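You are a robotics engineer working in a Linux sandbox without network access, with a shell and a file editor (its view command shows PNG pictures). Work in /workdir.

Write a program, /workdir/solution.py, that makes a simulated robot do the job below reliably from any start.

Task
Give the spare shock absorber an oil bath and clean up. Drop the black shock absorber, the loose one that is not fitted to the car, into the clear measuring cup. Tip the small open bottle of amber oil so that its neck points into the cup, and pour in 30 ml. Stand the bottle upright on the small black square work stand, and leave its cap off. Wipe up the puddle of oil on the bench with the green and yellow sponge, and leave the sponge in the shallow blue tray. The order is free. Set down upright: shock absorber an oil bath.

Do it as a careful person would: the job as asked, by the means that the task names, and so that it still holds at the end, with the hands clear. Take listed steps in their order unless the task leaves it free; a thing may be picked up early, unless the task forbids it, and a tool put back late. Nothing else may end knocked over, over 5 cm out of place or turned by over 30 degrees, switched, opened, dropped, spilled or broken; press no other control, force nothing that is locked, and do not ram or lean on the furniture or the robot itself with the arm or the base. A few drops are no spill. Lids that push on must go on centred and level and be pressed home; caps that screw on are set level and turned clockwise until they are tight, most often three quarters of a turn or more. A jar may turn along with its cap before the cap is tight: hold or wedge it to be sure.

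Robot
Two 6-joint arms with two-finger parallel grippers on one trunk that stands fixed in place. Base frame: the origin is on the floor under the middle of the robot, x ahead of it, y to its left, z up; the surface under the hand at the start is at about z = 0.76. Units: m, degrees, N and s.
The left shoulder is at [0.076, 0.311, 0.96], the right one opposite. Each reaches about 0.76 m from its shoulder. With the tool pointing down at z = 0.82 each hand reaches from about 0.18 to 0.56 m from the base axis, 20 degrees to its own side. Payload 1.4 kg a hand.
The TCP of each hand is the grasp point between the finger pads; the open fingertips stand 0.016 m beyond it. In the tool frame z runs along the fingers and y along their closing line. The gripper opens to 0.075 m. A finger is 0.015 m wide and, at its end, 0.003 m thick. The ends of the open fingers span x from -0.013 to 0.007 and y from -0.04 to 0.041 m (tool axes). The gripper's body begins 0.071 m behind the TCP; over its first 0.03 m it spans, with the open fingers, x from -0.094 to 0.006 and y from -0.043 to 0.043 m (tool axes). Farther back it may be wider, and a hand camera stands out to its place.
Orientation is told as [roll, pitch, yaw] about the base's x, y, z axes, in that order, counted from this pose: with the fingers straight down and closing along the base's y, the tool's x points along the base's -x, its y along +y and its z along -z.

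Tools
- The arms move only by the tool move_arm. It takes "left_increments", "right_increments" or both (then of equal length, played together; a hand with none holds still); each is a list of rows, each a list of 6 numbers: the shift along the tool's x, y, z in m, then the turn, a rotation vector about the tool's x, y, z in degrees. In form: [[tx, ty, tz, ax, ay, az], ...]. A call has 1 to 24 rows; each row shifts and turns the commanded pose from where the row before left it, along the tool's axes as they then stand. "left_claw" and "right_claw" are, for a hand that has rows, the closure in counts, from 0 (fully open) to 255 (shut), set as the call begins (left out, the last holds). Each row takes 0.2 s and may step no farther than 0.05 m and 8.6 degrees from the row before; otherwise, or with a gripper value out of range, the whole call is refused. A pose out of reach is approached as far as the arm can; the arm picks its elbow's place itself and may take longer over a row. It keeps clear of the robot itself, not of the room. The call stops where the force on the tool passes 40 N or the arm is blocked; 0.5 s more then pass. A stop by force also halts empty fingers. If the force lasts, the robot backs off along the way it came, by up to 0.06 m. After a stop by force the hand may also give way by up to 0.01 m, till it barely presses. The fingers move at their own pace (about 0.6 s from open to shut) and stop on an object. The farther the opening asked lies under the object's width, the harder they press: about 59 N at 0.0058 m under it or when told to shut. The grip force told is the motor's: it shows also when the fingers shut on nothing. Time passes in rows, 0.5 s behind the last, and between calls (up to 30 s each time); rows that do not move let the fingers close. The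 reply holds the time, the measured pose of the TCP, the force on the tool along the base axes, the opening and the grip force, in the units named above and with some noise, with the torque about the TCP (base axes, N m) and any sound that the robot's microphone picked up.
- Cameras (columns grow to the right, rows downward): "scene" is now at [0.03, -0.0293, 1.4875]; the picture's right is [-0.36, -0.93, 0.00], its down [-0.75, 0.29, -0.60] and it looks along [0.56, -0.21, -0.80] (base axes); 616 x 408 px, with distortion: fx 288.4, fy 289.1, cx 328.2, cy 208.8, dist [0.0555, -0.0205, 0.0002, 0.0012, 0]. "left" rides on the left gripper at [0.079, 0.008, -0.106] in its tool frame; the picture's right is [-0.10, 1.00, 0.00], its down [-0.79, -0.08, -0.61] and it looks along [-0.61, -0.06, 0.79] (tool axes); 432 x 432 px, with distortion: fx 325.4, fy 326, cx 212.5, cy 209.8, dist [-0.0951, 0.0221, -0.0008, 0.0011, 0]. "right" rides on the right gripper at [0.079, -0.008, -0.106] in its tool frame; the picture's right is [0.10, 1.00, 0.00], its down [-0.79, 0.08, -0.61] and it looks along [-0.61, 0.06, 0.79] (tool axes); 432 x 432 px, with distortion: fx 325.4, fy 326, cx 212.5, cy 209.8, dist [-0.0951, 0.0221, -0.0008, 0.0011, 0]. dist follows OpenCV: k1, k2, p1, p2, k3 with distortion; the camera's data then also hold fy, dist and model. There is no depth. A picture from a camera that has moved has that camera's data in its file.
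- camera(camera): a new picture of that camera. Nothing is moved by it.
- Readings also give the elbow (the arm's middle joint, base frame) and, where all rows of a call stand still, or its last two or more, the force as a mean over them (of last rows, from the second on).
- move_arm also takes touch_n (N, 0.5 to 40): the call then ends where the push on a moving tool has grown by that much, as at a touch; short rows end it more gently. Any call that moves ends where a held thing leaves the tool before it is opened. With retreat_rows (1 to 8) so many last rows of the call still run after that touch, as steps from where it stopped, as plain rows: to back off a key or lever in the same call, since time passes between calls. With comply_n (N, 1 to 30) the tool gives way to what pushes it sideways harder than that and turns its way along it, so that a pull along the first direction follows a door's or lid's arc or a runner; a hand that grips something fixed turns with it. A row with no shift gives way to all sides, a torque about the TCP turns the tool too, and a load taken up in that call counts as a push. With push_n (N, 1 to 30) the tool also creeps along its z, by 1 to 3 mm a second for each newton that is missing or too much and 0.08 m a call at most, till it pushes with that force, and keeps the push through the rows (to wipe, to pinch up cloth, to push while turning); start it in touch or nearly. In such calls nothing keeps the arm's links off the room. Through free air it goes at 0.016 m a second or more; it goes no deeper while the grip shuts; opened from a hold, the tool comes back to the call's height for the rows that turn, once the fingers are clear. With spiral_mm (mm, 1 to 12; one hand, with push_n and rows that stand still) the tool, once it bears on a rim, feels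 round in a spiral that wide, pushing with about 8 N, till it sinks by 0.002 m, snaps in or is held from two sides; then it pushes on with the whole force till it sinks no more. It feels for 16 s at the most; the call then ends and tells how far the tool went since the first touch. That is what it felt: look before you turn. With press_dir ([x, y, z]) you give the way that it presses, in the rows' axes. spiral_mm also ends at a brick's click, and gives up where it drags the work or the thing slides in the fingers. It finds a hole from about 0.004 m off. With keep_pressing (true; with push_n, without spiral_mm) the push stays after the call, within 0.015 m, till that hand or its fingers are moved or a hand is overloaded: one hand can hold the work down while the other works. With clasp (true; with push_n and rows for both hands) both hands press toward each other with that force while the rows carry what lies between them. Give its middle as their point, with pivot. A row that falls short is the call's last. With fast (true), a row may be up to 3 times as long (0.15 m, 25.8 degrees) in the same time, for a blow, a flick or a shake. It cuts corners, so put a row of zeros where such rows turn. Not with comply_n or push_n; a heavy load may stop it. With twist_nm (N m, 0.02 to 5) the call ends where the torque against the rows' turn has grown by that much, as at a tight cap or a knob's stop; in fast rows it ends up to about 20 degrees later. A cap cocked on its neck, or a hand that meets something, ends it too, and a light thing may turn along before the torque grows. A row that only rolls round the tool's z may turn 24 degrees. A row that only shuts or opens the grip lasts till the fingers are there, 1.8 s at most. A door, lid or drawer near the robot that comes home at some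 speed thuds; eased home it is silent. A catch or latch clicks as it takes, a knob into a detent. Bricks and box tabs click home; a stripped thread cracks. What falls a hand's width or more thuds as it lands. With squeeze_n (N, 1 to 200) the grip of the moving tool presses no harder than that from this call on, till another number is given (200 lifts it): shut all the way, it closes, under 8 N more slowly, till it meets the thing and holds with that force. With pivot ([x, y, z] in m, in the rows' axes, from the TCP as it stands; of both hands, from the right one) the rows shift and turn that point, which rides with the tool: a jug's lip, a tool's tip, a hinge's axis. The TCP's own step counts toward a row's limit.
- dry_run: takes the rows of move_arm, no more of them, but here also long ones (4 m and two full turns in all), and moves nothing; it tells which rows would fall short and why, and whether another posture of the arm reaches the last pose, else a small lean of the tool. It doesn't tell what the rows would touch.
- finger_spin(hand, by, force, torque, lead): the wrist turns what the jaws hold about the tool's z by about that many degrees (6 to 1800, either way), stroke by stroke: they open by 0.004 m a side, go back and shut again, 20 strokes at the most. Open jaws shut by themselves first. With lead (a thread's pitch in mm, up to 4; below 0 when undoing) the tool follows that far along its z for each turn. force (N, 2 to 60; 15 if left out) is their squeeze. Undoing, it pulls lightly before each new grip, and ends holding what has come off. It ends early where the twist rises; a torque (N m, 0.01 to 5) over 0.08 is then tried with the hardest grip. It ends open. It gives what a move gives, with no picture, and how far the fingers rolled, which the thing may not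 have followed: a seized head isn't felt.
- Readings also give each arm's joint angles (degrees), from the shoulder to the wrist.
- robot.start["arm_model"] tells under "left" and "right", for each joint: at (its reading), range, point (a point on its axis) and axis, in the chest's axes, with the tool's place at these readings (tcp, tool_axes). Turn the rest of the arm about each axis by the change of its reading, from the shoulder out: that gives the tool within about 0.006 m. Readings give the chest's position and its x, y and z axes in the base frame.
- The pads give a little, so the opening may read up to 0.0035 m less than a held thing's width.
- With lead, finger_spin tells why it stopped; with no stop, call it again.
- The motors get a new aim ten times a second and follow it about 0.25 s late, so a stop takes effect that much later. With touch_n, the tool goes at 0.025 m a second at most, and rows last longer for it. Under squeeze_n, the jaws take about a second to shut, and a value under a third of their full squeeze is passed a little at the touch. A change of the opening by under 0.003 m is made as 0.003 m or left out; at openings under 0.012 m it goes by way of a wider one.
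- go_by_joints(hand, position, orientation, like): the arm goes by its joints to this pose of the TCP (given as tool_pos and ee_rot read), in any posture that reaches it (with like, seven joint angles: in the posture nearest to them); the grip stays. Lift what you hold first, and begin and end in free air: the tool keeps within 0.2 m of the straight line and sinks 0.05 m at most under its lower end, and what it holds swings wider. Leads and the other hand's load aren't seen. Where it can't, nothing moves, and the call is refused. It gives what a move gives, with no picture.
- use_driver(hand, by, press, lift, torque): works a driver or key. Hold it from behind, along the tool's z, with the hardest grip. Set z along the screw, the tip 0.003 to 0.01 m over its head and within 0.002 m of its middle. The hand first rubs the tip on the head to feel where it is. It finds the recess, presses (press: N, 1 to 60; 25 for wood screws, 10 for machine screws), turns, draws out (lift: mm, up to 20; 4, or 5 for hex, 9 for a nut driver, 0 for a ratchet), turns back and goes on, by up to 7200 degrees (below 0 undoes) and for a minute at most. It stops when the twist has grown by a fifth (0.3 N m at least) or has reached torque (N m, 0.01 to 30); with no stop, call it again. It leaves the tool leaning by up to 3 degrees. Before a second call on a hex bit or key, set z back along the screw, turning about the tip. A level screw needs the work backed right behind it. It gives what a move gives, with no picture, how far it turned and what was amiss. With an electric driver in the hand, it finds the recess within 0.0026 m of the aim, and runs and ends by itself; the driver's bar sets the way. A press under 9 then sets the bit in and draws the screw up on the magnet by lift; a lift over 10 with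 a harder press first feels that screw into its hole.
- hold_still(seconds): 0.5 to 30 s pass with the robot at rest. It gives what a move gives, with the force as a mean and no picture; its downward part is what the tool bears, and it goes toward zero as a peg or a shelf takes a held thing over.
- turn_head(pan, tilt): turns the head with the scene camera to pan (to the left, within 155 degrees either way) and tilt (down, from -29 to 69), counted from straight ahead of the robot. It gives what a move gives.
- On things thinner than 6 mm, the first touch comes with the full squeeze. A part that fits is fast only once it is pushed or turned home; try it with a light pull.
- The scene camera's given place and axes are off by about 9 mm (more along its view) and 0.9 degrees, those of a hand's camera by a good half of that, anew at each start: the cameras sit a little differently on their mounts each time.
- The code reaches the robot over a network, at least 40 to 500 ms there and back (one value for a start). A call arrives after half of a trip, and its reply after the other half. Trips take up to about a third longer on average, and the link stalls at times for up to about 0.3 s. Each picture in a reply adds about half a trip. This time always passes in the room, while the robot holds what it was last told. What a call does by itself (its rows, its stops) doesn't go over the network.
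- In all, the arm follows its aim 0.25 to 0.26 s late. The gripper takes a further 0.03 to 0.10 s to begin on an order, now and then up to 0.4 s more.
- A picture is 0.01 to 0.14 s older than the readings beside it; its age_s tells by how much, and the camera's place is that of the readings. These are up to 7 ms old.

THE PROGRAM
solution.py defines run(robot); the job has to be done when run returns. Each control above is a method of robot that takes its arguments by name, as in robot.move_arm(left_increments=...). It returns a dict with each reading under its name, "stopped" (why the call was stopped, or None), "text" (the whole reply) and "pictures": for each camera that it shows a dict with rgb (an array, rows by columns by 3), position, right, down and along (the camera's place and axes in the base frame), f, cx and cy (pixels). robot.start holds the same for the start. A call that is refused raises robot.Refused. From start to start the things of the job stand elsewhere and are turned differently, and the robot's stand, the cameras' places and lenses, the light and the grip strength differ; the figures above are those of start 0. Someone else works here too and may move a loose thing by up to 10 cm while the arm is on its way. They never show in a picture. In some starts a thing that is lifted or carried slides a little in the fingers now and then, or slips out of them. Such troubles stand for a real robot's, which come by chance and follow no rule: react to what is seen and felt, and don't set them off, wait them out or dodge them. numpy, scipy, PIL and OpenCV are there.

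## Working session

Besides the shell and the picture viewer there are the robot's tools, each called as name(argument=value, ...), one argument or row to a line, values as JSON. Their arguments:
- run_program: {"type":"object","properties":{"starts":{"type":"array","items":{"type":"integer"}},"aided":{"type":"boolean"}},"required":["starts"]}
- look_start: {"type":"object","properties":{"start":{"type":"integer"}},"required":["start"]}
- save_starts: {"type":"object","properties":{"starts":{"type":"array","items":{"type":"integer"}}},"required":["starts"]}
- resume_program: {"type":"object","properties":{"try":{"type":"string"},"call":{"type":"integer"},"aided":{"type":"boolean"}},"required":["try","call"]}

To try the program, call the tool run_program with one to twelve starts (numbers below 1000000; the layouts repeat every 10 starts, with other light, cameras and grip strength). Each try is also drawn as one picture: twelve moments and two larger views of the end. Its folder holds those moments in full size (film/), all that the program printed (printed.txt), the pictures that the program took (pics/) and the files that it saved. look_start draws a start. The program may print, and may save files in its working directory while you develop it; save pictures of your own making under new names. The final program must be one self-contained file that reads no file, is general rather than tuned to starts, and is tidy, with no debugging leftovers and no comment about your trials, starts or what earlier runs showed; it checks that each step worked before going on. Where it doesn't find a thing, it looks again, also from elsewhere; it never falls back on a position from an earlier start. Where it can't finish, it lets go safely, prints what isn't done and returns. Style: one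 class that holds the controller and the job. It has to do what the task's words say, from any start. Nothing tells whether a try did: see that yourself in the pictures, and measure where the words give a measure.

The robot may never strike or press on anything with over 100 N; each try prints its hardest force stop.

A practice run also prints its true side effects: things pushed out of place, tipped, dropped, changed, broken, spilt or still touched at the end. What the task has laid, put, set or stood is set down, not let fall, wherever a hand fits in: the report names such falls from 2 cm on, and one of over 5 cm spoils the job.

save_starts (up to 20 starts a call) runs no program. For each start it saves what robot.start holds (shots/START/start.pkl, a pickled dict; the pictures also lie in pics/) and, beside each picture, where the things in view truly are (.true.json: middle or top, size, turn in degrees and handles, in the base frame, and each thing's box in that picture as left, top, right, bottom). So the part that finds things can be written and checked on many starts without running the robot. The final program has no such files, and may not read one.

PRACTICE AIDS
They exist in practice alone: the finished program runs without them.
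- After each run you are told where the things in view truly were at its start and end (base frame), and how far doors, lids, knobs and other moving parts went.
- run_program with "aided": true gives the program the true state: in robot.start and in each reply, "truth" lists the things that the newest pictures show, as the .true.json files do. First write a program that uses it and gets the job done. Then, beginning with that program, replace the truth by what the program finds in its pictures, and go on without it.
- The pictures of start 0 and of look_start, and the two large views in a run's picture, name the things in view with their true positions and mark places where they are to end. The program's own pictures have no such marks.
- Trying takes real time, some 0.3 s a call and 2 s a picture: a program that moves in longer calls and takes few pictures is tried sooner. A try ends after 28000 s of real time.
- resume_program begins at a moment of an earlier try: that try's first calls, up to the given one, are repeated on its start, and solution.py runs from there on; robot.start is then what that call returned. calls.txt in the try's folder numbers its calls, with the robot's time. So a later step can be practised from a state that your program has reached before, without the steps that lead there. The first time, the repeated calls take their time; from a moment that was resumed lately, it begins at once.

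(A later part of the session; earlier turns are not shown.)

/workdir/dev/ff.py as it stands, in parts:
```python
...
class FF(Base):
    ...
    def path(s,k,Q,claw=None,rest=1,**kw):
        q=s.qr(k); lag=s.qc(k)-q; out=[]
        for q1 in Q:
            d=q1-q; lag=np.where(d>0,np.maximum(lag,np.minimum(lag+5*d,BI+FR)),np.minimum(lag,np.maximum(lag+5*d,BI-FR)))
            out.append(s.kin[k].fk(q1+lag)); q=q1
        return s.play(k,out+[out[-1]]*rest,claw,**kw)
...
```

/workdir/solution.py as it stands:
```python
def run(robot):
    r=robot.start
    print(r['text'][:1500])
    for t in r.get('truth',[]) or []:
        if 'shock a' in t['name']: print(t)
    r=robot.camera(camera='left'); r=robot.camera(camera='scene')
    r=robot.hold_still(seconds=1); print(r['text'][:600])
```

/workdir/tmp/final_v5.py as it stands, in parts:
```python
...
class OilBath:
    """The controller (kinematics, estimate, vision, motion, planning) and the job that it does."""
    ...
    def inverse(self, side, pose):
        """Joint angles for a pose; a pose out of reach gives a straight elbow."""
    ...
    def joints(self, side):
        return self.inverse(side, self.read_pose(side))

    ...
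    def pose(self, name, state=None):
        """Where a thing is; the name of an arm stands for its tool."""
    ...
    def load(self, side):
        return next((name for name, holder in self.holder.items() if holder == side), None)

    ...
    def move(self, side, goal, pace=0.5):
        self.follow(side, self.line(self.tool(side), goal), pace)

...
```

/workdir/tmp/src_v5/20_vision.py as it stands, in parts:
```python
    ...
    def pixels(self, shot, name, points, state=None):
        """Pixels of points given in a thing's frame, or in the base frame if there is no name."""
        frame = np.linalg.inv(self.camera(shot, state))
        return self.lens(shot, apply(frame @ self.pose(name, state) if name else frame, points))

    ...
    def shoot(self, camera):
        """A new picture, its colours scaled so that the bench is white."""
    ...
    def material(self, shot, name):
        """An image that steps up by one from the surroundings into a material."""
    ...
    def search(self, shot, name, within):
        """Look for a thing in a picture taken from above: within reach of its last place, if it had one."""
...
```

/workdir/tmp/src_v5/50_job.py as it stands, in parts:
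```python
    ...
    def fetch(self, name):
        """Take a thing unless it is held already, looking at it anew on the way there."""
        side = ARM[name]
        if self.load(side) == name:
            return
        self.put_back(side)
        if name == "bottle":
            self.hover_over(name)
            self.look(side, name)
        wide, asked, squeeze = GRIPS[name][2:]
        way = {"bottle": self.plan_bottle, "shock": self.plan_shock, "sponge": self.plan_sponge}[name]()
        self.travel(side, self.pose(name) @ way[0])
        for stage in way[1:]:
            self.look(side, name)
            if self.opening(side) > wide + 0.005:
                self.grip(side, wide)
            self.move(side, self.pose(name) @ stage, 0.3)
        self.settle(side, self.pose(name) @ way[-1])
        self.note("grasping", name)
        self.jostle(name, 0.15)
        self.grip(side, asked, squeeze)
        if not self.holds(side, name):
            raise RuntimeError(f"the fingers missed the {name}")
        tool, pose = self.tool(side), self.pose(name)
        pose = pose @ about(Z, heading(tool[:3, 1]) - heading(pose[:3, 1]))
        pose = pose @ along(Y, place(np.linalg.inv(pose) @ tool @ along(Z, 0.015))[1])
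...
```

resume_program(
  try="037_start200",
  call=137,
  aided=true,
)

```text
start 200: the program ran to its end; ended at 270 s after 3 calls; force stops 1, the hardest at 40 N; side effects: none; picture: runs/038_start200/film.png
truly, at the start (base frame, m): shock absorber middle [0.368, 0.114, 0.768], turned 28.0 degrees; measuring cup middle [0.504, 0.145, 0.79], turned 62.0 degrees; shock oil bottle middle [0.584, -0.058, 0.814], turned -125.0 degrees; car work stand top [0.62, 0.1, 0.81], turned 180.0 degrees; sponge middle [0.422, -0.133, 0.776]; parts tray middle [0.564, -0.188, 0.77], turned 76.0 degrees; car work stand middle [0.62, 0.1, 0.785], turned -90.0 degrees
truly, at the end (base frame, m): shock absorber middle [0.368, 0.114, 0.768], turned 28.0 degrees; measuring cup middle [0.504, 0.145, 0.79], turned 62.0 degrees; shock oil bottle middle [0.624, 0.099, 0.864], turned -79.0 degrees; car work stand top [0.62, 0.1, 0.81], turned 180.0 degrees; sponge middle [0.567, -0.197, 0.78]; parts tray middle [0.565, -0.196, 0.77], turned 77.0 degrees; car work stand middle [0.62, 0.1, 0.785], turned -90.0 degrees; oil bottle cap middle [0.66, -0.02, 0.768], turned -90.0 degrees; battery pack middle [0.655, -0.17, 0.771], turned -94.0 degrees
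truly, parts that move: front left car wheel turns from 0 (shut) to 360 (open) degrees: -0 at the start, -0 to -0 on the way, -0 at the end; left steering hub turns from -18 (shut) to 18 (open) degrees: -0 at the start, -0 to -0 on the way, -0 at the end; front suspension arm turns from 0 (shut) to 6 (open) degrees: -0 at the start, -0 to -0 on the way, -0 at the end; front suspension arm turns from 0 (shut) to 6 (open) degrees: -0 at the start, -0 to -0 on the way, -0 at the end; front right car wheel turns from 0 (shut) to 360 (open) degrees: -0 at the start, -0 to -0 on the way, -0 at the end; front suspension arm turns from 0 (shut) to 6 (open) degrees: -0 at the start, -0 to -0 on the way, -0 at the end; spray bottle trigger turns from 0 (shut) to 20 (open) degrees: -0 at the start, -0 to -0 on the way, -0 at the end; kitchen scale tare button slides from 0 (shut) to 2 (open) mm: -0 at the start, -0 to -0 on the way, -0 at the end
t: 267.0
left_tool_pos: [0.3479, 0.1112, 0.7802]
left_ee_rot: [-1.9, 26.4, -160.1]
left_contact_force: [-0.4, 0.5, 0.8]
left_ft_torque: [-0.03, 0.05, 0.01]
left_opening: 0.0399
left_grip_force: 0.1
left_joint angles: [51.8, 28.6, 0.0, 131.2, 13.3, 115.6, -109.5]
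left_elbow: [0.1499, 0.185, 1.1919]
right_tool_pos: [0.2403, -0.4939, 1.0318]
right_ee_rot: [0.6, -8.0, -1.0]
right_contact_force: [0.1, 0.6, 0.3]
right_ft_torque: [0.04, -0.02, 0.01]
right_opening: 0.0744
right_grip_force: 0.0
right_joint angles: [-44.3, 1.6, 0.0, 90.2, 82.9, 84.1, -43.1]
right_elbow: [0.0789, -0.319, 1.224]
left joints allow a turn about the tool's z of: [0.0, -240.0]
chest position: [-0.0001, -0.0001, 0.9599]
chest axes: [[1.0, 0.0, 0.0], [0.0, 1.0, 0.0], [0.0, 0.0, 1.0]]
head pan, tilt: [0.0, 55.0]
stops so far: 1, the hardest at 40 N
stopped in row 7 (left hand): the force on the tool passed its limit at 40 N (the readings are from after the stop); the commanded pose is now the measured one
{'name': 'shock absorber', 'centre': [0.368, 0.114, 0.768], 'size': [0.061, 0.022, 0.016], 'yaw': 28.0, 'tilt': 0, 'foot_top_z': [0.76, 0.776]}
t: 270.1
left_tool_pos: [0.3479, 0.1112, 0.7801]
left_ee_rot: [-1.9, 26.4, -160.1]
left_contact_force: [-0.8, 0.3, -0.1]
left_mean force: [-0.5, -0.66, 0.24]
left_ft_torque: [-0.05, 0.0, 0.01]
left_opening: 0.0399
left_grip_force: 0.0
left_joint angles: [51.8, 28.6, 0.0, 131.2, 13.3, 115.6, -109.5]
left_elbow: [0.1499, 0.185, 1.1919]
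right_tool_pos: [0.2402, -0.4939, 1.0318]
right_ee_rot: [0.6, -7.9, -1.0]
right_contact_force: [1.2, 0.3, -0.3]
right_mean force: [0.2, -0.25, -0.01]
right_ft_torque: [0.02, -0.03, 0.01]
right_opening: 0.0744
right_grip_force: 0.0
right_joint angles: [-44.3, 1.5,
```

```bash
cd /workdir && cp tmp/final_v5.py solution.py && python - <<'EOF'
import pickle,numpy as np,sys,glob
np.set_printoptions(precision=2,suppress=True,linewidth=160)
sys.path.insert(0,'tmp'); import final_v5 as S
L=pickle.load(open('runs/036_start195/log.pkl','rb'))
class R: start=L['start']
j=S.OilBath(R)
print(L['start']['arm_model']['left']['range'],L['start']['arm_model']['left']['at'])
j.reading=dict(j.reading,left_tool_pos=[0.3479, 0.1112, 0.7802],left_ee_rot=[-1.9, 26.4, -160.1])
print(j.joints('left'))
# how near the roll limit have earlier commands gone, and were there stops?
for f in sorted(glob.glob('runs/0[23]*/log.pkl')):
    L=pickle.load(open(f,'rb'))
    if 'arm_model' not in L['start']: continue
    R.start=L['start']
    try: j=S.OilBath(R)
    except Exception: continue
    best=None
    for e in L['log']:
        if e[0]=='sent':
            q=j.inverse(e[1],e[2]); m=np.abs(q[:,5]).max()
            if best is None or m>best[0]: j.reading=e[3]; best=(m,e[1],q[-1],j.joints(e[1]),e[3]['stopped'],[v for k,v in e[3].items() if 'allow a turn' in k])
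            if e[3]['stopped'] and 'force' in e[3]['stopped']: j.reading=e[3]; print('   STOP',f[5:17],e[1],q[-1],j.joints(e[1]),e[3][e[1]+'_tool_pos'])
    if best and best[0]>113: print(f[5:17],*best)
EOF
```

```text
[[-148.0, 173.0], [-88.0, 118.0], [0.0, 0.0], [2.0, 175.0], [-88.0, 88.0], [2.0, 178.0], [-118.0, 118.0]] [12.27, 8.85, 0.0, 83.31, 87.6, 89.54, 12.24]
[-51.77  28.49 117.45  27.16  25.61 109.45]
020_start75/ 115.01106647282178 left [-21.27  33.58 108.9   25.25  24.15 115.01] [-21.09  32.84 108.75  26.25  24.33 114.87] None [[0.0, -240.0]]
025_start135 114.9278621056351 left [-21.14  33.74 107.74  25.81  24.08 114.93] [-21.2   32.92 108.08  26.39  24.48 114.88] None [[0.0, -240.0]]
026_start135 114.92786555984465 left [-21.34  33.65 107.86  25.86  23.88 114.93] [-21.55  33.16 108.21  26.28  24.37 114.63] None [[0.0, -240.0]]
026_start75/ 115.03409339518565 left [-21.37  33.44 108.99  25.15  24.33 115.03] [-20.92  32.84 108.75  26.28  24.67 114.93] None [[0.0, -240.0]]
030_start175 113.30541186908668 left [-23.56  26.39 108.26  29.98  29.48 113.31] [-23.67  26.97 108.37  30.43  29.73 113.33] None [[0.0, -240.0]]
030_start75/ 113.76723071478878 left [-23.21  26.68 107.8   29.89  28.99 113.77] [-23.25  27.41 107.96  30.28  29.02 113.63] None [[0.0, -240.0]]
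036_start195 113.93492435306725 left [-23.33  34.59 109.62  21.71  29.2  113.93] [-23.29  34.07 110.09  22.14  29.36 113.88] None [[0.0, -240.0]]
```

View /workdir/runs/037_start200/film/09_267s.png

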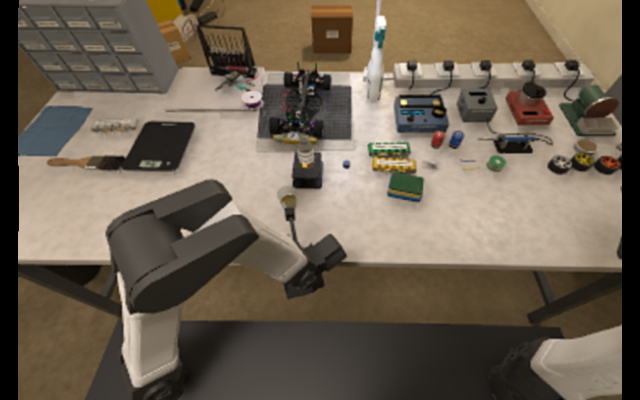

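```bash
cd /workdir && cat > solution.py <<'EOF'
import numpy as np
from scipy.spatial.transform import Rotation as R
def run(robot):
    r=robot.start
    a=r['left_ee_rot']; M=R.from_euler('xyz',a,degrees=True).as_matrix()@np.diag([-1,1,-1.])
    def go(d):
        r=robot.move_arm(left_increments=[list(M.T@[0,0,d])+[0,0,0],[0]*6,[0]*6])
        print(d,r['left_tool_pos'],r['left_ee_rot'],r['left_contact_force'],r['stopped'])
    go(.02)
    for _ in range(14): go(-.003)
EOF
```

```text
(no output)
```

resume_program(
  try="037_start200",
  call=137,
  aided=false,
)

```text
start 200: the program ran to its end; ended at 289 s after 15 calls; force stops 1, the hardest at 40 N; side effects: none; picture: runs/039_start200/film.png
truly, at the start (base frame, m): shock absorber middle [0.368, 0.114, 0.768], turned 28.0 degrees; measuring cup middle [0.504, 0.145, 0.79], turned 62.0 degrees; shock oil bottle middle [0.584, -0.058, 0.814], turned -125.0 degrees; car work stand top [0.62, 0.1, 0.81], turned 180.0 degrees; sponge middle [0.422, -0.133, 0.776]; parts tray middle [0.564, -0.188, 0.77], turned 76.0 degrees; car work stand middle [0.62, 0.1, 0.785], turned -90.0 degrees
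truly, at the end (base frame, m): shock absorber middle [0.368, 0.114, 0.768], turned 28.0 degrees; measuring cup middle [0.504, 0.145, 0.79], turned 62.0 degrees; shock oil bottle middle [0.624, 0.099, 0.864], turned -79.0 degrees; car work stand top [0.62, 0.1, 0.81], turned 180.0 degrees; sponge middle [0.567, -0.197, 0.78]; parts tray middle [0.565, -0.196, 0.77], turned 77.0 degrees; car work stand middle [0.62, 0.1, 0.785], turned -90.0 degrees; oil bottle cap middle [0.66, -0.02, 0.768], turned -90.0 degrees; battery pack middle [0.655, -0.17, 0.771], turned -94.0 degrees; front suspension arm middle [0.795, 0.109, 0.782], turned to -0.0 degrees (shut 0.0, open 6.0)
truly, parts that move: front suspension arm turns from 0 (shut) to 6 (open) degrees: -0 at the start, -0 to -0 on the way, -0 at the end
0.02 [0.3458, 0.1149, 0.7946] [-2.6, 26.2, -160.4] [-0.5, 0.1, -2.7] None
-0.003 [0.3456, 0.1146, 0.7946] [-2.6, 26.2, -160.5] [-0.7, 1.1, -0.9] None
-0.003 [0.3464, 0.1129, 0.7951] [-2.1, 26.4, -160.3] [-0.6, 1.6, 1.3] None
-0.003 [0.3474, 0.1123, 0.7928] [-1.8, 26.4, -160.1] [-0.5, 1.7, 2.0] None
-0.003 [0.3473, 0.1121, 0.7888] [-2.0, 26.4, -160.2] [-0.8, 0.9, 1.5] None
-0.003 [0.3475, 0.1121, 0.7864] [-2.0, 26.4, -160.2] [-1.5, 2.0, 2.0] None
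-0.003 [0.3487, 0.1108, 0.7851] [-1.5, 26.5, -159.9] [-0.8, 1.0, 1.7] None
-0.003 [0.3489, 0.1107, 0.7813] [-1.6, 26.5, -159.9] [-0.5, -0.5, 1.3] None
-0.003 [0.3489, 0.1101, 0.7796] [-1.6, 26.6, -159.9] [-0.9, -0.1, 2.5] None
-0.003 [0.3491, 0.1104, 0.7794] [-1.6, 26.6, -159.9] [-2.9, 0.6, 5.9] None
-0.003 [0.349, 0.1103, 0.7793] [-1.7, 27.0, -160.1] [-4.0, 0.8, 7.6] None
-0.003 [0.3488, 0.11, 0.7792] [-2.0, 27.7, -160.3] [-4.7, 0.4, 11.0] None
-0.003 [0.3489, 0.11, 0.7791] [-2.0, 27.8, -160.4] [-7.8, 2.9, 13.6] None
-0.003 [0.3486, 0.1099, 0.7788] [-2.3, 28.3, -160.6] [-8.8, 2.2, 15.8] None
-0.003 [0.3484, 0.1097, 0.7786] [-2.6, 28.8, -160.9] [-9.8, 1.4, 17.9] None
```

```bash
cd /workdir && cp tmp/final_v5.py solution.py && ls runs | tail -2
```

```text
038_start200
039_start200
```

```bash
cd /workdir && python - <<'EOF'
p='src/50_job.py'; s=open(p).read()
old='''        """Take a thing unless it is held already, looking at it anew on the way there."""
'''
new='''        """Take a thing unless it is held already, looking at it anew on the way there.

        The fingertips may meet the bench beside the thin shock, so they come down on it slowly.
        """
'''
assert old in s; s=s.replace(old,new)
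old='''            self.move(side, self.pose(name) @ stage, 0.3)
'''
new='''            self.move(side, self.pose(name) @ stage, 0.15 if name == "shock" else 0.3)
'''
assert old in s; s=s.replace(old,new); open(p,'w').write(s)
EOF
./final.sh; cp solution.py tmp/final_v6.py; diff tmp/final_v5.py solution.py
```

```text
1479 solution.py
1246c1246,1249
<         """Take a thing unless it is held already, looking at it anew on the way there."""
---
>         """Take a thing unless it is held already, looking at it anew on the way there.
> 
>         The fingertips may meet the bench beside the thin shock, so they come down on it slowly.
>         """
1261c1264
<             self.move(side, self.pose(name) @ stage, 0.3)
---
>             self.move(side, self.pose(name) @ stage, 0.15 if name == "shock" else 0.3)
```

run_program(
  starts=[210,211,212,213,214,215,216,217,218,219],
  aided=false,
)

```text
start 210: the program ran to its end; ended at 343 s after 203 calls; force stops 0; side effects: none; picture: runs/040_start210/film.png
truly, at the start (base frame, m): shock absorber middle [0.368, 0.114, 0.768], turned 28.0 degrees; measuring cup middle [0.504, 0.145, 0.79], turned 62.0 degrees; shock oil bottle middle [0.584, -0.058, 0.814], turned -125.0 degrees; car work stand top [0.62, 0.1, 0.81], turned 180.0 degrees; sponge middle [0.422, -0.133, 0.776]; parts tray middle [0.564, -0.188, 0.77], turned 76.0 degrees; motor wire middle [0.651, -0.412, 0.762], turned -80.0 degrees; battery pack middle [0.655, -0.17, 0.771], turned -94.0 degrees; solder reel middle [0.665, -0.506, 0.772], turned -90.0 degrees; electric motor middle [0.755, -0.32, 0.787], turned -90.0 degrees; battery pack middle [0.725, -0.16, 0.771], turned -87.0 degrees; electric motor middle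 [0.755, -0.38, 0.787], turned -90.0 degrees; oil bottle cap middle [0.66, -0.02, 0.768], turned -90.0 degrees; charger mode dial middle [0.831, -0.235, 0.81], turned to 0.0 degrees (shut 0.0, open 120.0); car work stand middle [0.62, 0.1, 0.785], turned -90.0 degrees; soldering iron middle [0.75, -0.538, 0.794], turned -90.0 degrees
truly, at the end (base frame, m): shock absorber middle [0.515, 0.142, 0.794], turned 179.0 degrees; measuring cup middle [0.505, 0.145, 0.79], turned 62.0 degrees; shock oil bottle middle [0.62, 0.099, 0.864], turned -80.0 degrees; car work stand top [0.62, 0.1, 0.81], turned 180.0 degrees; sponge middle [0.564, -0.199, 0.78]; parts tray middle [0.562, -0.199, 0.77], turned 77.0 degrees
truly, parts that move: charger mode dial turns from 0 (shut) to 120 (open) degrees: 0 at the start, 0 to 0 on the way, 0 at the end; front left car wheel turns from 0 (shut) to 360 (open) degrees: -0 at the start, -0 to -0 on the way, -0 at the end; front suspension arm turns from 0 (shut) to 6 (open) degrees: -0 at the start, -0 to -0 on the way, -0 at the end; front suspension arm turns from 0 (shut) to 6 (open) degrees: -0 at the start, -0 to -0 on the way, -0 at the end; front right car wheel turns from 0 (shut) to 360 (open) degrees: -0 at the start, -0 to -0 on the way, -0 at the end; right steering hub turns from -18 (shut) to 18 (open) degrees: -0 at the start, -0 to -0 on the way, -0 at the end; left steering hub turns from -18 (shut) to 18 (open) degrees: -0 at the start, -0 to -0 on the way, -0 at the end; charger start key slides from 0 (shut) to 2 (open) mm: -0 at the start, -0 to -0 on the way, -0 at the end
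bathe_shock: the cup is not where it was expected
bathe_shock: the cup is not where it was expected
The cup was last measured at 30.6 ml of oil.

start 211: the program ran to its end; ended at 342 s after 172 calls; force stops 0; side effects: none; picture: runs/040_start211/film.png
truly, at the start (base frame, m): shock absorber middle [0.545, 0.268, 0.768], turned -149.0 degrees; measuring cup middle [0.442, 0.188, 0.79], turned 85.0 degrees; shock oil bottle middle [0.62, 0.008, 0.814], turned 174.0 degrees; car work stand top [0.67, 0.15, 0.81], turned -180.0 degrees; sponge middle [0.434, -0.069, 0.776]; parts tray middle [0.593, -0.101, 0.77], turned -51.0 degrees; motor wire middle [0.701, -0.362, 0.762], turned -80.0 degrees; solder reel middle [0.715, -0.456, 0.772], turned -90.0 degrees; motor wire middle [0.736, -0.362, 0.762], turned -90.0 degrees; battery pack middle [0.705, -0.12, 0.771], turned -94.0 degrees; electric motor middle [0.805, -0.33, 0.787], turned -90.0 degrees; electric motor middle [0.805, -0.27, 0.787], turned -90.0 degrees; battery pack middle [0.775, -0.11, 0.771], turned -87.0 degrees
truly, at the end (base frame, m): shock absorber middle [0.454, 0.184, 0.794], turned -165.0 degrees; measuring cup middle [0.443, 0.188, 0.79], turned 85.0 degrees; shock oil bottle middle [0.668, 0.147, 0.864], turned -176.0 degrees; car work stand top [0.67, 0.15, 0.81], turned -180.0 degrees; sponge middle [0.586, -0.095, 0.78]; parts tray middle [0.584, -0.097, 0.77], turned -51.0 degrees
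truly, parts that move: front left car wheel turns from 0 (shut) to 360 (open) degrees: -0 at the start, -0 to -0 on the way, -0 at the end; front suspension arm turns from 0 (shut) to 6 (open) degrees: -0 at the start, -0 to -0 on the way, -0 at the end; front suspension arm turns from 0 (shut) to 6 (open) degrees: -0 at the start, -0 to -0 on the way, -0 at the end; front right car wheel turns from 0 (shut) to 360 (open) degrees: -0 at the start, -0 to -0 on the way, -0 at the end; right steering hub turns from -18 (shut) to 18 (open) degrees: -0 at the start, -0 to -0 on the way, -0 at the end; left steering hub turns from -18 (shut) to 18 (open) degrees: -0 at the start, -0 to -0 on the way, -0 at the end; charger mode dial turns from 0 (shut) to 120 (open) degrees: 0 at the start, 0 to 0 on the way, 0 at the end; charger start key slides from 0 (shut) to 2 (open) mm: -0 at the start, -0 to -0 on the way, -0 at the end
pour: the bottle slipped from the fingers
The cup was last measured at 30.1 ml of oil.

start 212: the program ran to its end; ended at 846 s after 357 calls; force stops 0; side effects: none; picture: runs/040_start212/film.png
truly, at the start (base frame, m): shock absorber middle [0.506, 0.197, 0.768], turned -7.0 degrees; measuring cup middle [0.558, 0.275, 0.79], turned 0.0 degrees; shock oil bottle middle [0.575, -0.028, 0.814], turned 178.0 degrees; car work stand top [0.67, 0.1, 0.81], turned 180.0 degrees; sponge middle [0.421, -0.134, 0.776]; parts tray middle [0.549, -0.167, 0.77], turned -51.0 degrees; motor wire middle [0.701, -0.412, 0.762], turned -80.0 degrees; battery pack middle [0.705, -0.17, 0.771], turned -94.0 degrees; motor wire middle [0.736, -0.412, 0.762], turned -90.0 degrees; battery pack middle [0.775, -0.16, 0.771], turned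 -87.0 degrees; electric motor middle [0.805, -0.32, 0.787], turned -90.0 degrees; electric motor middle [0.805, -0.38, 0.787], turned -90.0 degrees; oil bottle cap middle [0.71, -0.02, 0.768], turned -90.0 degrees
truly, at the end (base frame, m): shock absorber middle [0.569, 0.274, 0.788], turned -169.0 degrees; measuring cup middle [0.567, 0.274, 0.79], turned -1.0 degrees; shock oil bottle middle [0.575, -0.028, 0.814], turned 178.0 degrees; car work stand top [0.67, 0.1, 0.81], turned 180.0 degrees; sponge middle [0.546, -0.163, 0.78]; parts tray middle [0.545, -0.164, 0.77], turned -51.0 degrees
truly, parts that move: front suspension arm turns from 0 (shut) to 6 (open) degrees: -0 at the start, -0 to -0 on the way, -0 at the end; front left car wheel turns from 0 (shut) to 360 (open) degrees: -0 at the start, -0 to -0 on the way, -0 at the end; front suspension arm turns from 0 (shut) to 6 (open) degrees: -0 at the start, -0 to -0 on the way, -0 at the end; front right car wheel turns from 0 (shut) to 360 (open) degrees: -0 at the start, -0 to -0 on the way, -0 at the end; left steering hub turns from -18 (shut) to 18 (open) degrees: -0 at the start, -0 to -0 on the way, -0 at the end; right steering hub turns from -18 (shut) to 18 (open) degrees: -0 at the start, -0 to -0 on the way, -0 at the end; front suspension arm turns from 0 (shut) to 6 (open) degrees: -0 at the start, -0 to -0 on the way, -0 at the end; charger mode dial turns from 0 (shut) to 120 (open) degrees: 0 at the start, 0 to 0 on the way, 0 at the end
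calibrate: the stand has not been found
pour: the stand has not been found
pour: the stand has not been found
pour: the stand has not been found
pour: the stand has not been found
pour: the stand has not been found
pour: the stand has not been found
stand_bottle: the stand has not been found
stand_bottle: the stand has not been found
stand_bottle: the stand has not been found
stand_bottle: the stand has not been found
stand_bottle: the stand has not been found
stand_bottle: the stand has not been found
The cup was last measured at 0.0 ml of oil.
Not done: the cup does not hold 30 ml of oil.
Not done: the bottle is not on the work stand.

start 213: the program ran to its end; ended at 303 s after 155 calls; force stops 0; side effects: none; picture: runs/040_start213/film.png
truly, at the start (base frame, m): shock absorber middle [0.381, 0.145, 0.768], turned 108.0 degrees; measuring cup middle [0.497, 0.216, 0.79], turned -168.0 degrees; shock oil bottle middle [0.521, 0.111, 0.814], turned -24.0 degrees; car work stand top [0.62, 0.1, 0.81], turned 180.0 degrees; sponge middle [0.428, -0.181, 0.776]; parts tray middle [0.555, -0.15, 0.77], turned -167.0 degrees; motor wire middle [0.651, -0.412, 0.762], turned -80.0 degrees; battery pack middle [0.655, -0.17, 0.771], turned -94.0 degrees; motor wire middle [0.686, -0.412, 0.762], turned -90.0 degrees; solder reel middle [0.665, -0.506, 0.772], turned -90.0 degrees; electric motor middle [0.755, -0.32, 0.787], turned -90.0 degrees; battery pack middle [0.725, -0.16, 0.771], turned -87.0 degrees; electric motor middle [0.755, -0.38, 0.787], turned -90.0 degrees; oil bottle cap middle [0.66, -0.02, 0.768], turned -90.0 degrees; car work stand middle [0.62, 0.1, 0.785], turned -90.0 degrees; charger mode dial middle [0.831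, -0.235, 0.81], turned to 0.0 degrees (shut 0.0, open 120.0)
truly, at the end (base frame, m): shock absorber middle [0.51, 0.214, 0.793], turned 10.0 degrees; measuring cup middle [0.499, 0.216, 0.79], turned -166.0 degrees; shock oil bottle middle [0.618, 0.101, 0.864], turned -61.0 degrees; car work stand top [0.62, 0.1, 0.81], turned 180.0 degrees; sponge middle [0.554, -0.146, 0.78]; parts tray middle [0.554, -0.147, 0.77], turned -168.0 degrees
truly, parts that move: charger mode dial turns from 0 (shut) to 120 (open) degrees: 0 at the start, 0 to 0 on the way, 0 at the end; front left car wheel turns from 0 (shut) to 360 (open) degrees: -0 at the start, -0 to -0 on the way, -0 at the end; front suspension arm turns from 0 (shut) to 6 (open) degrees: -0 at the start, -0 to -0 on the way, -0 at the end; left steering hub turns from -18 (shut) to 18 (open) degrees: -0 at the start, -0 to -0 on the way, -0 at the end; front suspension arm turns from 0 (shut) to 6 (open) degrees: -0 at the start, -0 to -0 on the way, -0 at the end; front right car wheel turns from 0 (shut) to 360 (open) degrees: -0 at the start, -0 to -0 on the way, -0 at the end; right steering hub turns from -18 (shut) to 18 (open) degrees: -0 at the start, -0 to -0 on the way, -0 at the end; charger start key slides from 0 (shut) to 2 (open) mm: -0 at the start, -0 to -0 on the way, -0 at the end
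The cup was last measured at 29.6 ml of oil.

start 214: the program ran to its end; ended at 259 s after 150 calls; force stops 0; side effects: none; picture: runs/040_start214/film.png
truly, at the start (base frame, m): shock absorber middle [0.467, 0.166, 0.768], turned 20.0 degrees; measuring cup middle [0.585, 0.138, 0.79], turned -154.0 degrees; shock oil bottle middle [0.64, -0.057, 0.814], turned -15.0 degrees; car work stand top [0.72, 0.05, 0.81], turned 180.0 degrees; sponge middle [0.466, -0.14, 0.776]; parts tray middle [0.621, -0.187, 0.77], turned 110.0 degrees
truly, at the end (base frame, m): shock absorber middle [0.594, 0.135, 0.788], turned 168.0 degrees; measuring cup middle [0.592, 0.136, 0.79], turned -152.0 degrees; shock oil bottle middle [0.712, 0.054, 0.864], turned 14.0 degrees; car work stand top [0.72, 0.05, 0.81], turned 180.0 degrees; sponge middle [0.626, -0.198, 0.78]; parts tray middle [0.624, -0.198, 0.77], turned 111.0 degrees
truly, parts that move: front left car wheel turns from 0 (shut) to 360 (open) degrees: -0 at the start, -0 to -0 on the way, -0 at the end; front suspension arm turns from 0 (shut) to 6 (open) degrees: -0 at the start, -0 to -0 on the way, -0 at the end; front suspension arm turns from 0 (shut) to 6 (open) degrees: -0 at the start, -0 to -0 on the way, -0 at the end; front right car wheel turns from 0 (shut) to 360 (open) degrees: -0 at the start, -0 to -0 on the way, -0 at the end; right steering hub turns from -18 (shut) to 18 (open) degrees: -0 at the start, -0 to -0 on the way, -0 at the end; left steering hub turns from -18 (shut) to 18 (open) degrees: -0 at the start, -0 to -0 on the way, -0 at the end; charger mode dial turns from 0 (shut) to 120 (open) degrees: 0 at the start, 0 to 0 on the way, 0 at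 the end; motor shaft turns from 0 (shut) to 360 (open) degrees: 0 at the start, 0 to 0 on the way, 0 at the end
bathe_shock: the shock is not where it was expected
The cup was last measured at 29.0 ml of oil.

start 215: the program ran to its end; ended at 294 s after 161 calls; force stops 0; side effects: none; picture: runs/040_start215/film.png
truly, at the start (base frame, m): shock absorber middle [0.473, 0.273, 0.768], turned -126.0 degrees; measuring cup middle [0.614, 0.314, 0.79], turned 127.0 degrees; shock oil bottle middle [0.655, 0.027, 0.814], turned -92.0 degrees; car work stand top [0.72, 0.15, 0.81], turned 180.0 degrees; sponge middle [0.547, -0.027, 0.776]; parts tray middle [0.632, -0.148, 0.77], turned 164.0 degrees; solder reel middle [0.765, -0.456, 0.772], turned -90.0 degrees; battery pack middle [0.755, -0.12, 0.771], turned -94.0 degrees
truly, at the end (base frame, m): shock absorber middle [0.626, 0.316, 0.793], turned 46.0 degrees; measuring cup middle [0.615, 0.312, 0.79], turned 125.0 degrees; shock oil bottle middle [0.72, 0.15, 0.864], turned -80.0 degrees; car work stand top [0.72, 0.15, 0.81], turned -180.0 degrees; sponge middle [0.632, -0.138, 0.781]; parts tray middle [0.631, -0.139, 0.77], turned 164.0 degrees
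truly, parts that move: front left car wheel turns from 0 (shut) to 360 (open) degrees: -0 at the start, -0 to -0 on the way, -0 at the end; left steering hub turns from -18 (shut) to 18 (open) degrees: -0 at the start, -0 to -0 on the way, -0 at the end; front suspension arm turns from 0 (shut) to 6 (open) degrees: -0 at the start, -0 to -0 on the way, -0 at the end; front suspension arm turns from 0 (shut) to 6 (open) degrees: -0 at the start, -0 to -0 on the way, -0 at the end; front right car wheel turns from 0 (shut) to 360 (open) degrees: -0 at the start, -0 to -0 on the way, -0 at the end; right steering hub turns from -18 (shut) to 18 (open) degrees: -0 at the start, -0 to -0 on the way, -0 at the end; charger mode dial turns from 0 (shut) to 120 (open) degrees: 0 at the start, 0 to 0 on the way, 0 at the end; front suspension arm turns from 0 (shut) to 6 (open) degrees: -0 at the start, -0 to -0 on the way, -0 at the end
The cup was last measured at 29.3 ml of oil.

start 216: the program ran to its end; ended at 329 s after 175 calls; force stops 0; side effects: none; picture: runs/040_start216/film.png
truly, at the start (base frame, m): shock absorber middle [0.466, 0.08, 0.768], turned -9.0 degrees; measuring cup middle [0.569, 0.163, 0.79], turned 62.0 degrees; shock oil bottle middle [0.652, -0.041, 0.814], turned 143.0 degrees; car work stand top [0.72, 0.05, 0.81], turned 180.0 degrees; sponge middle [0.482, -0.202, 0.776]; parts tray middle [0.653, -0.199, 0.77], turned 38.0 degrees
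truly, at the end (base frame, m): shock absorber middle [0.579, 0.162, 0.793], turned -176.0 degrees; measuring cup middle [0.57, 0.164, 0.79], turned 62.0 degrees; shock oil bottle middle [0.72, 0.052, 0.864], turned 163.0 degrees; car work stand top [0.72, 0.05, 0.81], turned 180.0 degrees; sponge middle [0.651, -0.206, 0.78]; parts tray middle [0.65, -0.204, 0.77], turned 40.0 degrees
truly, parts that move: front left car wheel turns from 0 (shut) to 360 (open) degrees: -0 at the start, -0 to -0 on the way, -0 at the end; front suspension arm turns from 0 (shut) to 6 (open) degrees: -0 at the start, -0 to -0 on the way, -0 at the end; front suspension arm turns from 0 (shut) to 6 (open) degrees: -0 at the start, -0 to -0 on the way, -0 at the end; right steering hub turns from -18 (shut) to 18 (open) degrees: -0 at the start, -0 to -0 on the way, -0 at the end; front right car wheel turns from 0 (shut) to 360 (open) degrees: -0 at the start, -0 to -0 on the way, -0 at the end; left steering hub turns from -18 (shut) to 18 (open) degrees: -0 at the start, -0 to -0 on the way, -0 at the end; charger mode dial turns from 0 (shut) to 120 (open) degrees: 0 at the start, 0 to 0 on the way, 0 at the end; front suspension arm turns from 0 (shut) to 6 (open) degrees: -0 at the start, -0 to -0 on the way, -0 at the end
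The cup was last measured at 29.5 ml of oil.

start 217: the program ran to its end; ended at 327 s after 175 calls; force stops 0; side effects: none; picture: runs/040_start217/film.png
truly, at the start (base frame, m): shock absorber middle [0.379, 0.201, 0.768], turned 53.0 degrees; measuring cup middle [0.49, 0.159, 0.79], turned -122.0 degrees; shock oil bottle middle [0.508, -0.114, 0.814], turned -109.0 degrees; car work stand top [0.62, 0.1, 0.81], turned 180.0 degrees; sponge middle [0.389, -0.087, 0.776]; parts tray middle [0.458, -0.22, 0.77], turned -108.0 degrees; car work stand middle [0.62, 0.1, 0.785], turned -90.0 degrees
truly, at the end (base frame, m): shock absorber middle [0.502, 0.155, 0.793], turned 167.0 degrees; measuring cup middle [0.492, 0.158, 0.79], turned -122.0 degrees; shock oil bottle middle [0.617, 0.096, 0.864], turned -55.0 degrees; car work stand top [0.62, 0.1, 0.81], turned 180.0 degrees; sponge middle [0.459, -0.229, 0.78]; parts tray middle [0.457, -0.229, 0.77], turned -108.0 degrees
truly, parts that move: front left car wheel turns from 0 (shut) to 360 (open) degrees: -0 at the start, -0 to -0 on the way, -0 at the end; front suspension arm turns from 0 (shut) to 6 (open) degrees: -0 at the start, -0 to -0 on the way, -0 at the end; front suspension arm turns from 0 (shut) to 6 (open) degrees: -0 at the start, -0 to -0 on the way, -0 at the end; front right car wheel turns from 0 (shut) to 360 (open) degrees: -0 at the start, -0 to -0 on the way, -0 at the end; kitchen scale tare button slides from 0 (shut) to 2 (open) mm: -0 at the start, -0 to -0 on the way, -0 at the end; left steering hub turns from -18 (shut) to 18 (open) degrees: -0 at the start, -0 to -0 on the way, -0 at the end; charger mode dial turns from 0 (shut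) to 120 (open) degrees: 0 at the start, 0 to 0 on the way, 0 at the end; charger start key slides from 0 (shut) to 2 (open) mm: -0 at the start, -0 to -0 on the way, -0 at the end
bathe_shock: the shock slipped from the fingers
The cup was last measured at 29.6 ml of oil.

start 218: the program ran to its end; ended at 255 s after 156 calls; force stops 0; side effects: none; picture: runs/040_start218/film.png
truly, at the start (base frame, m): shock absorber middle [0.387, 0.299, 0.768], turned -100.0 degrees; measuring cup middle [0.494, 0.248, 0.79], turned -74.0 degrees; shock oil bottle middle [0.565, 0.025, 0.814], turned -147.0 degrees; car work stand top [0.62, 0.15, 0.81], turned 180.0 degrees; sponge middle [0.436, -0.04, 0.776]; parts tray middle [0.52, -0.2, 0.77], turned -157.0 degrees; motor wire middle [0.651, -0.362, 0.762], turned -80.0 degrees; motor wire middle [0.686, -0.362, 0.762], turned -90.0 degrees; battery pack middle [0.655, -0.12, 0.771], turned -94.0 degrees; electric motor middle [0.755, -0.33, 0.787], turned -90.0 degrees; electric motor middle [0.755, -0.27, 0.787], turned -90.0 degrees; battery pack middle [0.725, -0.11, 0.771], turned -87.0 degrees; car work stand middle [0.62, 0.15, 0.785], turned -90.0 degrees; soldering iron middle [0.75, -0.488, 0.794], turned -90.0 degrees; soldering iron rest middle [0.75, -0.52, 0.781], turned -90.0 degrees; white-rimmed spare wheel middle [0.66, -0.63, 0.774], turned -90.0 degrees
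truly, at the end (base frame, m): shock absorber middle [0.506, 0.248, 0.793], turned 24.0 degrees; measuring cup middle [0.495, 0.248, 0.79], turned -75.0 degrees; shock oil bottle middle [0.622, 0.15, 0.864], turned -112.0 degrees; car work stand top [0.62, 0.15, 0.81], turned 180.0 degrees; sponge middle [0.516, -0.198, 0.78]; parts tray middle [0.516, -0.198, 0.77], turned -157.0 degrees
truly, parts that move: front left car wheel turns from 0 (shut) to 360 (open) degrees: -0 at the start, -0 to -0 on the way, -0 at the end; left steering hub turns from -18 (shut) to 18 (open) degrees: -0 at the start, -0 to -0 on the way, -0 at the end; front suspension arm turns from 0 (shut) to 6 (open) degrees: -0 at the start, -0 to -0 on the way, -0 at the end; front suspension arm turns from 0 (shut) to 6 (open) degrees: -0 at the start, -0 to -0 on the way, -0 at the end; right steering hub turns from -18 (shut) to 18 (open) degrees: -0 at the start, -0 to -0 on the way, -0 at the end; front right car wheel turns from 0 (shut) to 360 (open) degrees: -0 at the start, -0 to -0 on the way, -0 at the end; kitchen scale tare button slides from 0 (shut) to 2 (open) mm: -0 at the start, -0 to -0 on the way, -0 at the end; charger mode dial turns from 0 (shut) to 120 (open) degrees: 0 at the start, 0 to 0 on the way, 0 at the end
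The cup was last measured at 29.4 ml of oil.

start 219: the program ran to its end; ended at 372 s after 181 calls; force stops 0; side effects: none; picture: runs/040_start219/film.png
truly, at the start (base frame, m): shock absorber middle [0.436, 0.103, 0.768], turned -36.0 degrees; measuring cup middle [0.537, 0.173, 0.79], turned 72.0 degrees; shock oil bottle middle [0.635, -0.054, 0.814], turned -162.0 degrees; car work stand top [0.67, 0.05, 0.81], turned 180.0 degrees; sponge middle [0.426, -0.165, 0.776]; parts tray middle [0.592, -0.305, 0.77], turned 67.0 degrees
truly, at the end (base frame, m): shock absorber middle [0.553, 0.168, 0.794], turned -162.0 degrees; measuring cup middle [0.543, 0.171, 0.79], turned 71.0 degrees; shock oil bottle middle [0.67, 0.051, 0.864], turned 176.0 degrees; car work stand top [0.67, 0.05, 0.81], turned -180.0 degrees; sponge middle [0.589, -0.31, 0.78]; parts tray middle [0.589, -0.311, 0.77], turned 67.0 degrees
truly, parts that move: front left car wheel turns from 0 (shut) to 360 (open) degrees: -0 at the start, -0 to -0 on the way, -0 at the end; left steering hub turns from -18 (shut) to 18 (open) degrees: -0 at the start, -0 to -0 on the way, -0 at the end; front suspension arm turns from 0 (shut) to 6 (open) degrees: -0 at the start, -0 to -0 on the way, -0 at the end; front suspension arm turns from 0 (shut) to 6 (open) degrees: -0 at the start, -0 to -0 on the way, -0 at the end; right steering hub turns from -18 (shut) to 18 (open) degrees: -0 at the start, -0 to -0 on the way, -0 at the end; front right car wheel turns from 0 (shut) to 360 (open) degrees: -0 at the start, -0 to -0 on the way, -0 at the end; charger mode dial turns from 0 (shut) to 120 (open) degrees: 0 at the start, 0 to 0 on the way, 0 at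 the end; front suspension arm turns from 0 (shut) to 6 (open) degrees: -0 at the start, -0 to -0 on the way, -0 at the end
The cup was last measured at 29.5 ml of oil.
```

```bash
cd /workdir; ls runs/040_start212/pics | grep png | head -12 | tr '\n' ' '; python - <<'EOF'
import glob,cv2,numpy as np
fs=sorted(glob.glob('/workdir/runs/040_start212/pics/*.png'))[3:8]
ims=[]
for f in fs:
    im=cv2.imread(f); im=cv2.resize(im,(int(im.shape[1]*408/im.shape[0]),408)); ims.append(im)
r1=np.hstack(ims[:2]); r2=np.hstack([ims[2],cv2.resize(ims[3],(308,408)),cv2.resize(ims[4],(308,408))])
cv2.imwrite('/workdir/tmp/a.png',np.vstack([r1,r2])); print(fs)
EOF
```

```text
000_left.png 000_right.png 000_scene.png 005_scene.png 007_scene.png 009_scene.png 011_left.png 015_right.png 019_scene.png 021_scene.png 023_scene.png 025_left.png ['/workdir/runs/040_start212/pics/005_scene.png', '/workdir/runs/040_start212/pics/007_scene.png', '/workdir/runs/040_start212/pics/009_scene.png', '/workdir/runs/040_start212/pics/011_left.png', '/workdir/runs/040_start212/pics/015_right.png']
```

View /workdir/tmp/a.png

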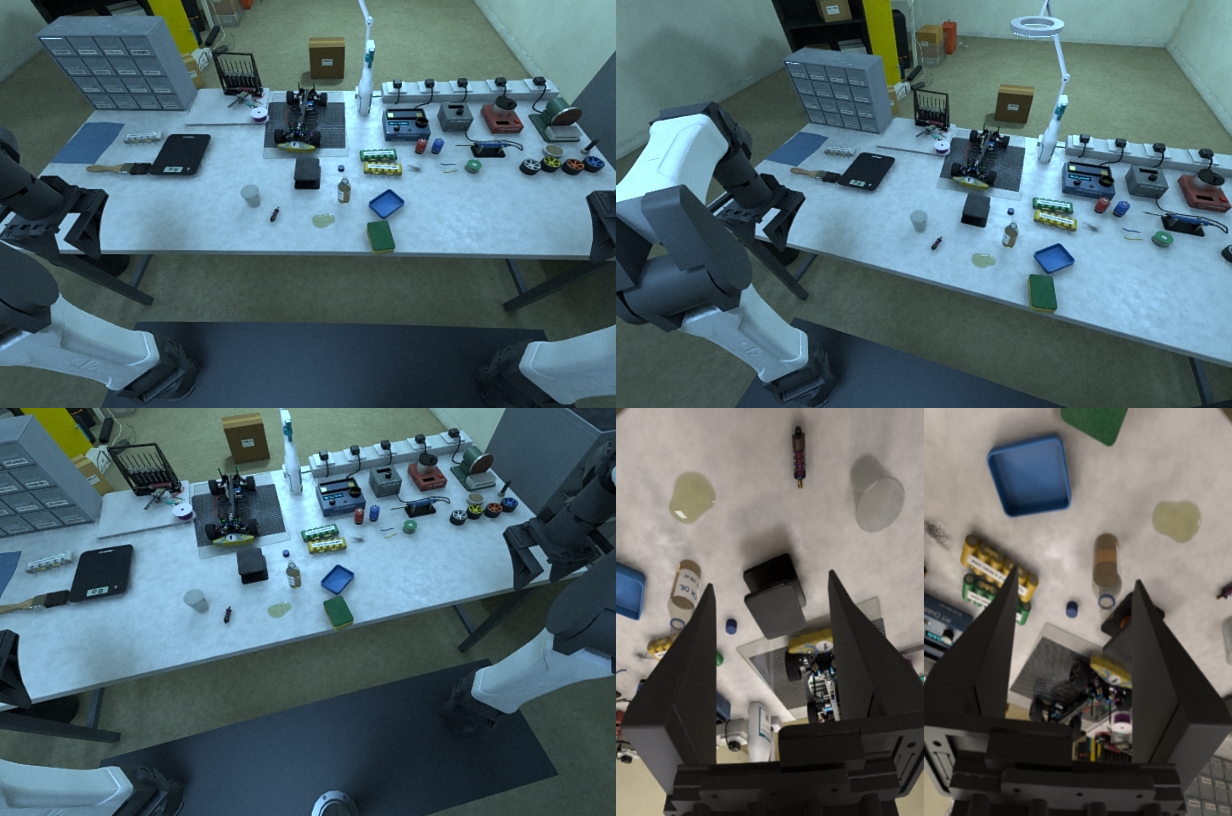

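```bash
cd /workdir && cat > tmp/off.py <<'EOF'
import pickle,json,glob,sys,cv2,numpy as np
np.set_printoptions(precision=3,suppress=True,linewidth=170)
def load(extra=''):
    src=''.join(open(f).read() for f in sorted(glob.glob('/workdir/src/*.py')))+extra
    ns={}; exec(compile(src,'src','exec'),ns); return ns
START=pickle.load(open('/workdir/runs/036_start195/log.pkl','rb'))['start']
def pic(f):
    d=json.load(open(f[:-4]+'.json')); d['rgb']=cv2.imread(f)[...,::-1].copy(); return d
class Robot:
    start=START
    def camera(s,camera): return {'pictures':{camera:s.next}}
EOF
cat > tmp/k1.py <<'EOF'
from off import *
ns=load()
class J(ns['OilBath']):
    def note(s,k,*a):
        if k=='search': print('  search',a[0],a[1][:3])
        if k=='see': print('    see',a[1],'q%.2f s%.2f'%(a[4],a[5]))
r=Robot(); j=J(r); rows=[]
for n in ('005','007','009'):
    r.next=pic(f'/workdir/runs/040_start212/pics/{n}_scene.png'); sh=j.shoot('scene'); print(n,j.white)
    print(j.search(sh,'stand',1))
    p=j.pixels(sh,None,np.array([[.67,.1,.80]]))[0].astype(int); sl=np.s_[p[1]-30:p[1]+30,p[0]-30:p[0]+30]
    print(sh['rgb'][p[1]-3:p[1]+3,p[0]-3:p[0]+3].mean((0,1)),sh['colour'][p[1]-3:p[1]+3,p[0]-3:p[0]+3].mean((0,1)))
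    rows.append(np.hstack([np.clip(sh['colour'][sl][...,::-1]*220,0,255),np.repeat(j.material(sh,'dark')[sl][...,None]*255,3,2)]))
cv2.imwrite('/workdir/tmp/a.png',cv2.resize(np.hstack(rows).astype(np.uint8),None,fx=4,fy=4,interpolation=cv2.INTER_NEAREST))
EOF
cd tmp && python k1.py
```

```text
005 {'scene': array([122.483, 159.756, 165.475], dtype=float32)}
  search stand [(0.3, array([0.673, 0.079])), (0.24, array([0.679, 0.075])), (0.24, array([0.673, 0.079]))]
False
[42.361 61.028 74.   ] [0.346 0.382 0.447]
007 {'scene': array([122.318, 159.767, 165.953], dtype=float32)}
  search stand [(0.34, array([0.676, 0.081])), (0.29, array([ 0.309, -0.495])), (0.28, array([0.717, 0.074]))]
False
[42.778 61.417 74.917] [0.35  0.384 0.451]
009 {'scene': array([121.397, 157.808, 160.196], dtype=float32)}
  search stand [(0.25, array([0.668, 0.078])), (0.22, array([0.71 , 0.092])), (0.21, array([ 0.307, -0.507]))]
False
[42.75  61.611 74.444] [0.352 0.39  0.465]
```

View /workdir/tmp/a.png

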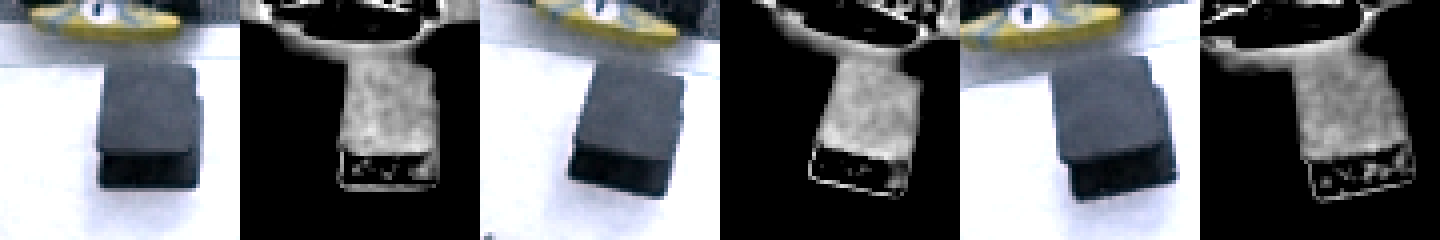

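```bash
cd /workdir && ls shots | wc -l; ls shots | sort -n | tr '\n' ' ' | cut -c1-400; ls shots/$(ls shots | head -1) shots/$(ls shots | head -1)/pics; nproc; grep -n "tinted" src/*.py | cut -c1-150
```

```text
60
0 1 2 3 4 5 6 7 8 9 10 11 12 13 14 15 16 17 18 19 20 21 22 23 24 25 26 27 28 29 30 31 32 33 34 35 36 37 38 39 40 41 42 43 44 45 46 47 48 49 50 51 52 53 54 55 56 57 58 59 
shots/0:
pics
start.pkl

shots/0/pics:
000_left.json
000_left.png
000_left.true.json
000_right.json
000_right.png
000_right.true.json
000_scene.json
000_scene.png
000_scene.true.json
2
src/20_vision.py:72:            tinted = ramp(np.maximum(abs(warm - 1), abs(cool - 1)), .12, .3)
src/20_vision.py:78:                "dark": lambda: ramp(light, .70, .40) * (1 - tinted),
src/20_vision.py:79:                "deep": lambda: np.maximum(ramp(light, .68, .40), tinted * ramp(warm, 1.1, 1.25)),
src/20_vision.py:82:                "haze": lambda: ramp(light, .42, .52) * ramp(light, 1.02, .9) * (1 - tinted),
src/20_vision.py:89:                "bench": lambda: ramp(light, .42, .52) * (1 - tinted),
src/20_vision.py:95:                "glass": lambda: np.where(ndimage.maximum_filter((light < .42) | (tinted > .3), 3),
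src/40_plan.py:143:        tinted = self.sample(self.material(overview, "bath"), self.pixels(overview, None, behind), 0).mean(-1)
src/40_plan.py:144:        watch_cost = (self.strain("right", watches, self.balls(OPEN)) + 30 * distance + 0.25 * slope + 25 * tinted
```

save_starts(
  starts=[500,501,502,503,504,505,506,507,508,509,510,511,512,513,514,515,516,517,518,519],
)

```text
shots/500: start.pkl, pics/000_scene.true.json, pics/000_right.true.json, pics/000_left.true.json
shots/501: start.pkl, pics/000_scene.true.json, pics/000_right.true.json, pics/000_left.true.json
shots/502: start.pkl, pics/000_scene.true.json, pics/000_right.true.json, pics/000_left.true.json
shots/503: start.pkl, pics/000_scene.true.json, pics/000_right.true.json, pics/000_left.true.json
shots/504: start.pkl, pics/000_scene.true.json, pics/000_right.true.json, pics/000_left.true.json
shots/505: start.pkl, pics/000_scene.true.json, pics/000_right.true.json, pics/000_left.true.json
shots/506: start.pkl, pics/000_scene.true.json, pics/000_right.true.json, pics/000_left.true.json
shots/507: start.pkl, pics/000_scene.true.json, pics/000_right.true.json, pics/000_left.true.json
shots/508: start.pkl, pics/000_scene.true.json, pics/000_right.true.json, pics/000_left.true.json
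shots/509: start.pkl, pics/000_scene.true.json, pics/000_right.true.json, pics/000_left.true.json
shots/510: start.pkl, pics/000_scene.true.json, pics/000_right.true.json, pics/000_left.true.json
shots/511: start.pkl, pics/000_scene.true.json, pics/000_right.true.json, pics/000_left.true.json
shots/512: start.pkl, pics/000_scene.true.json, pics/000_right.true.json, pics/000_left.true.json
shots/513: start.pkl, pics/000_scene.true.json, pics/000_right.true.json, pics/000_left.true.json
shots/514: start.pkl, pics/000_scene.true.json, pics/000_right.true.json, pics/000_left.true.json
shots/515: start.pkl, pics/000_scene.true.json, pics/000_right.true.json, pics/000_left.true.json
shots/516: start.pkl, pics/000_scene.true.json, pics/000_right.true.json, pics/000_left.true.json
shots/517: start.pkl, pics/000_scene.true.json, pics/000_right.true.json, pics/000_left.true.json
shots/518: start.pkl, pics/000_scene.true.json, pics/000_right.true.json, pics/000_left.true.json
shots/519: start.pkl, pics/000_scene.true.json, pics/000_right.true.json, pics/000_left.true.json
```

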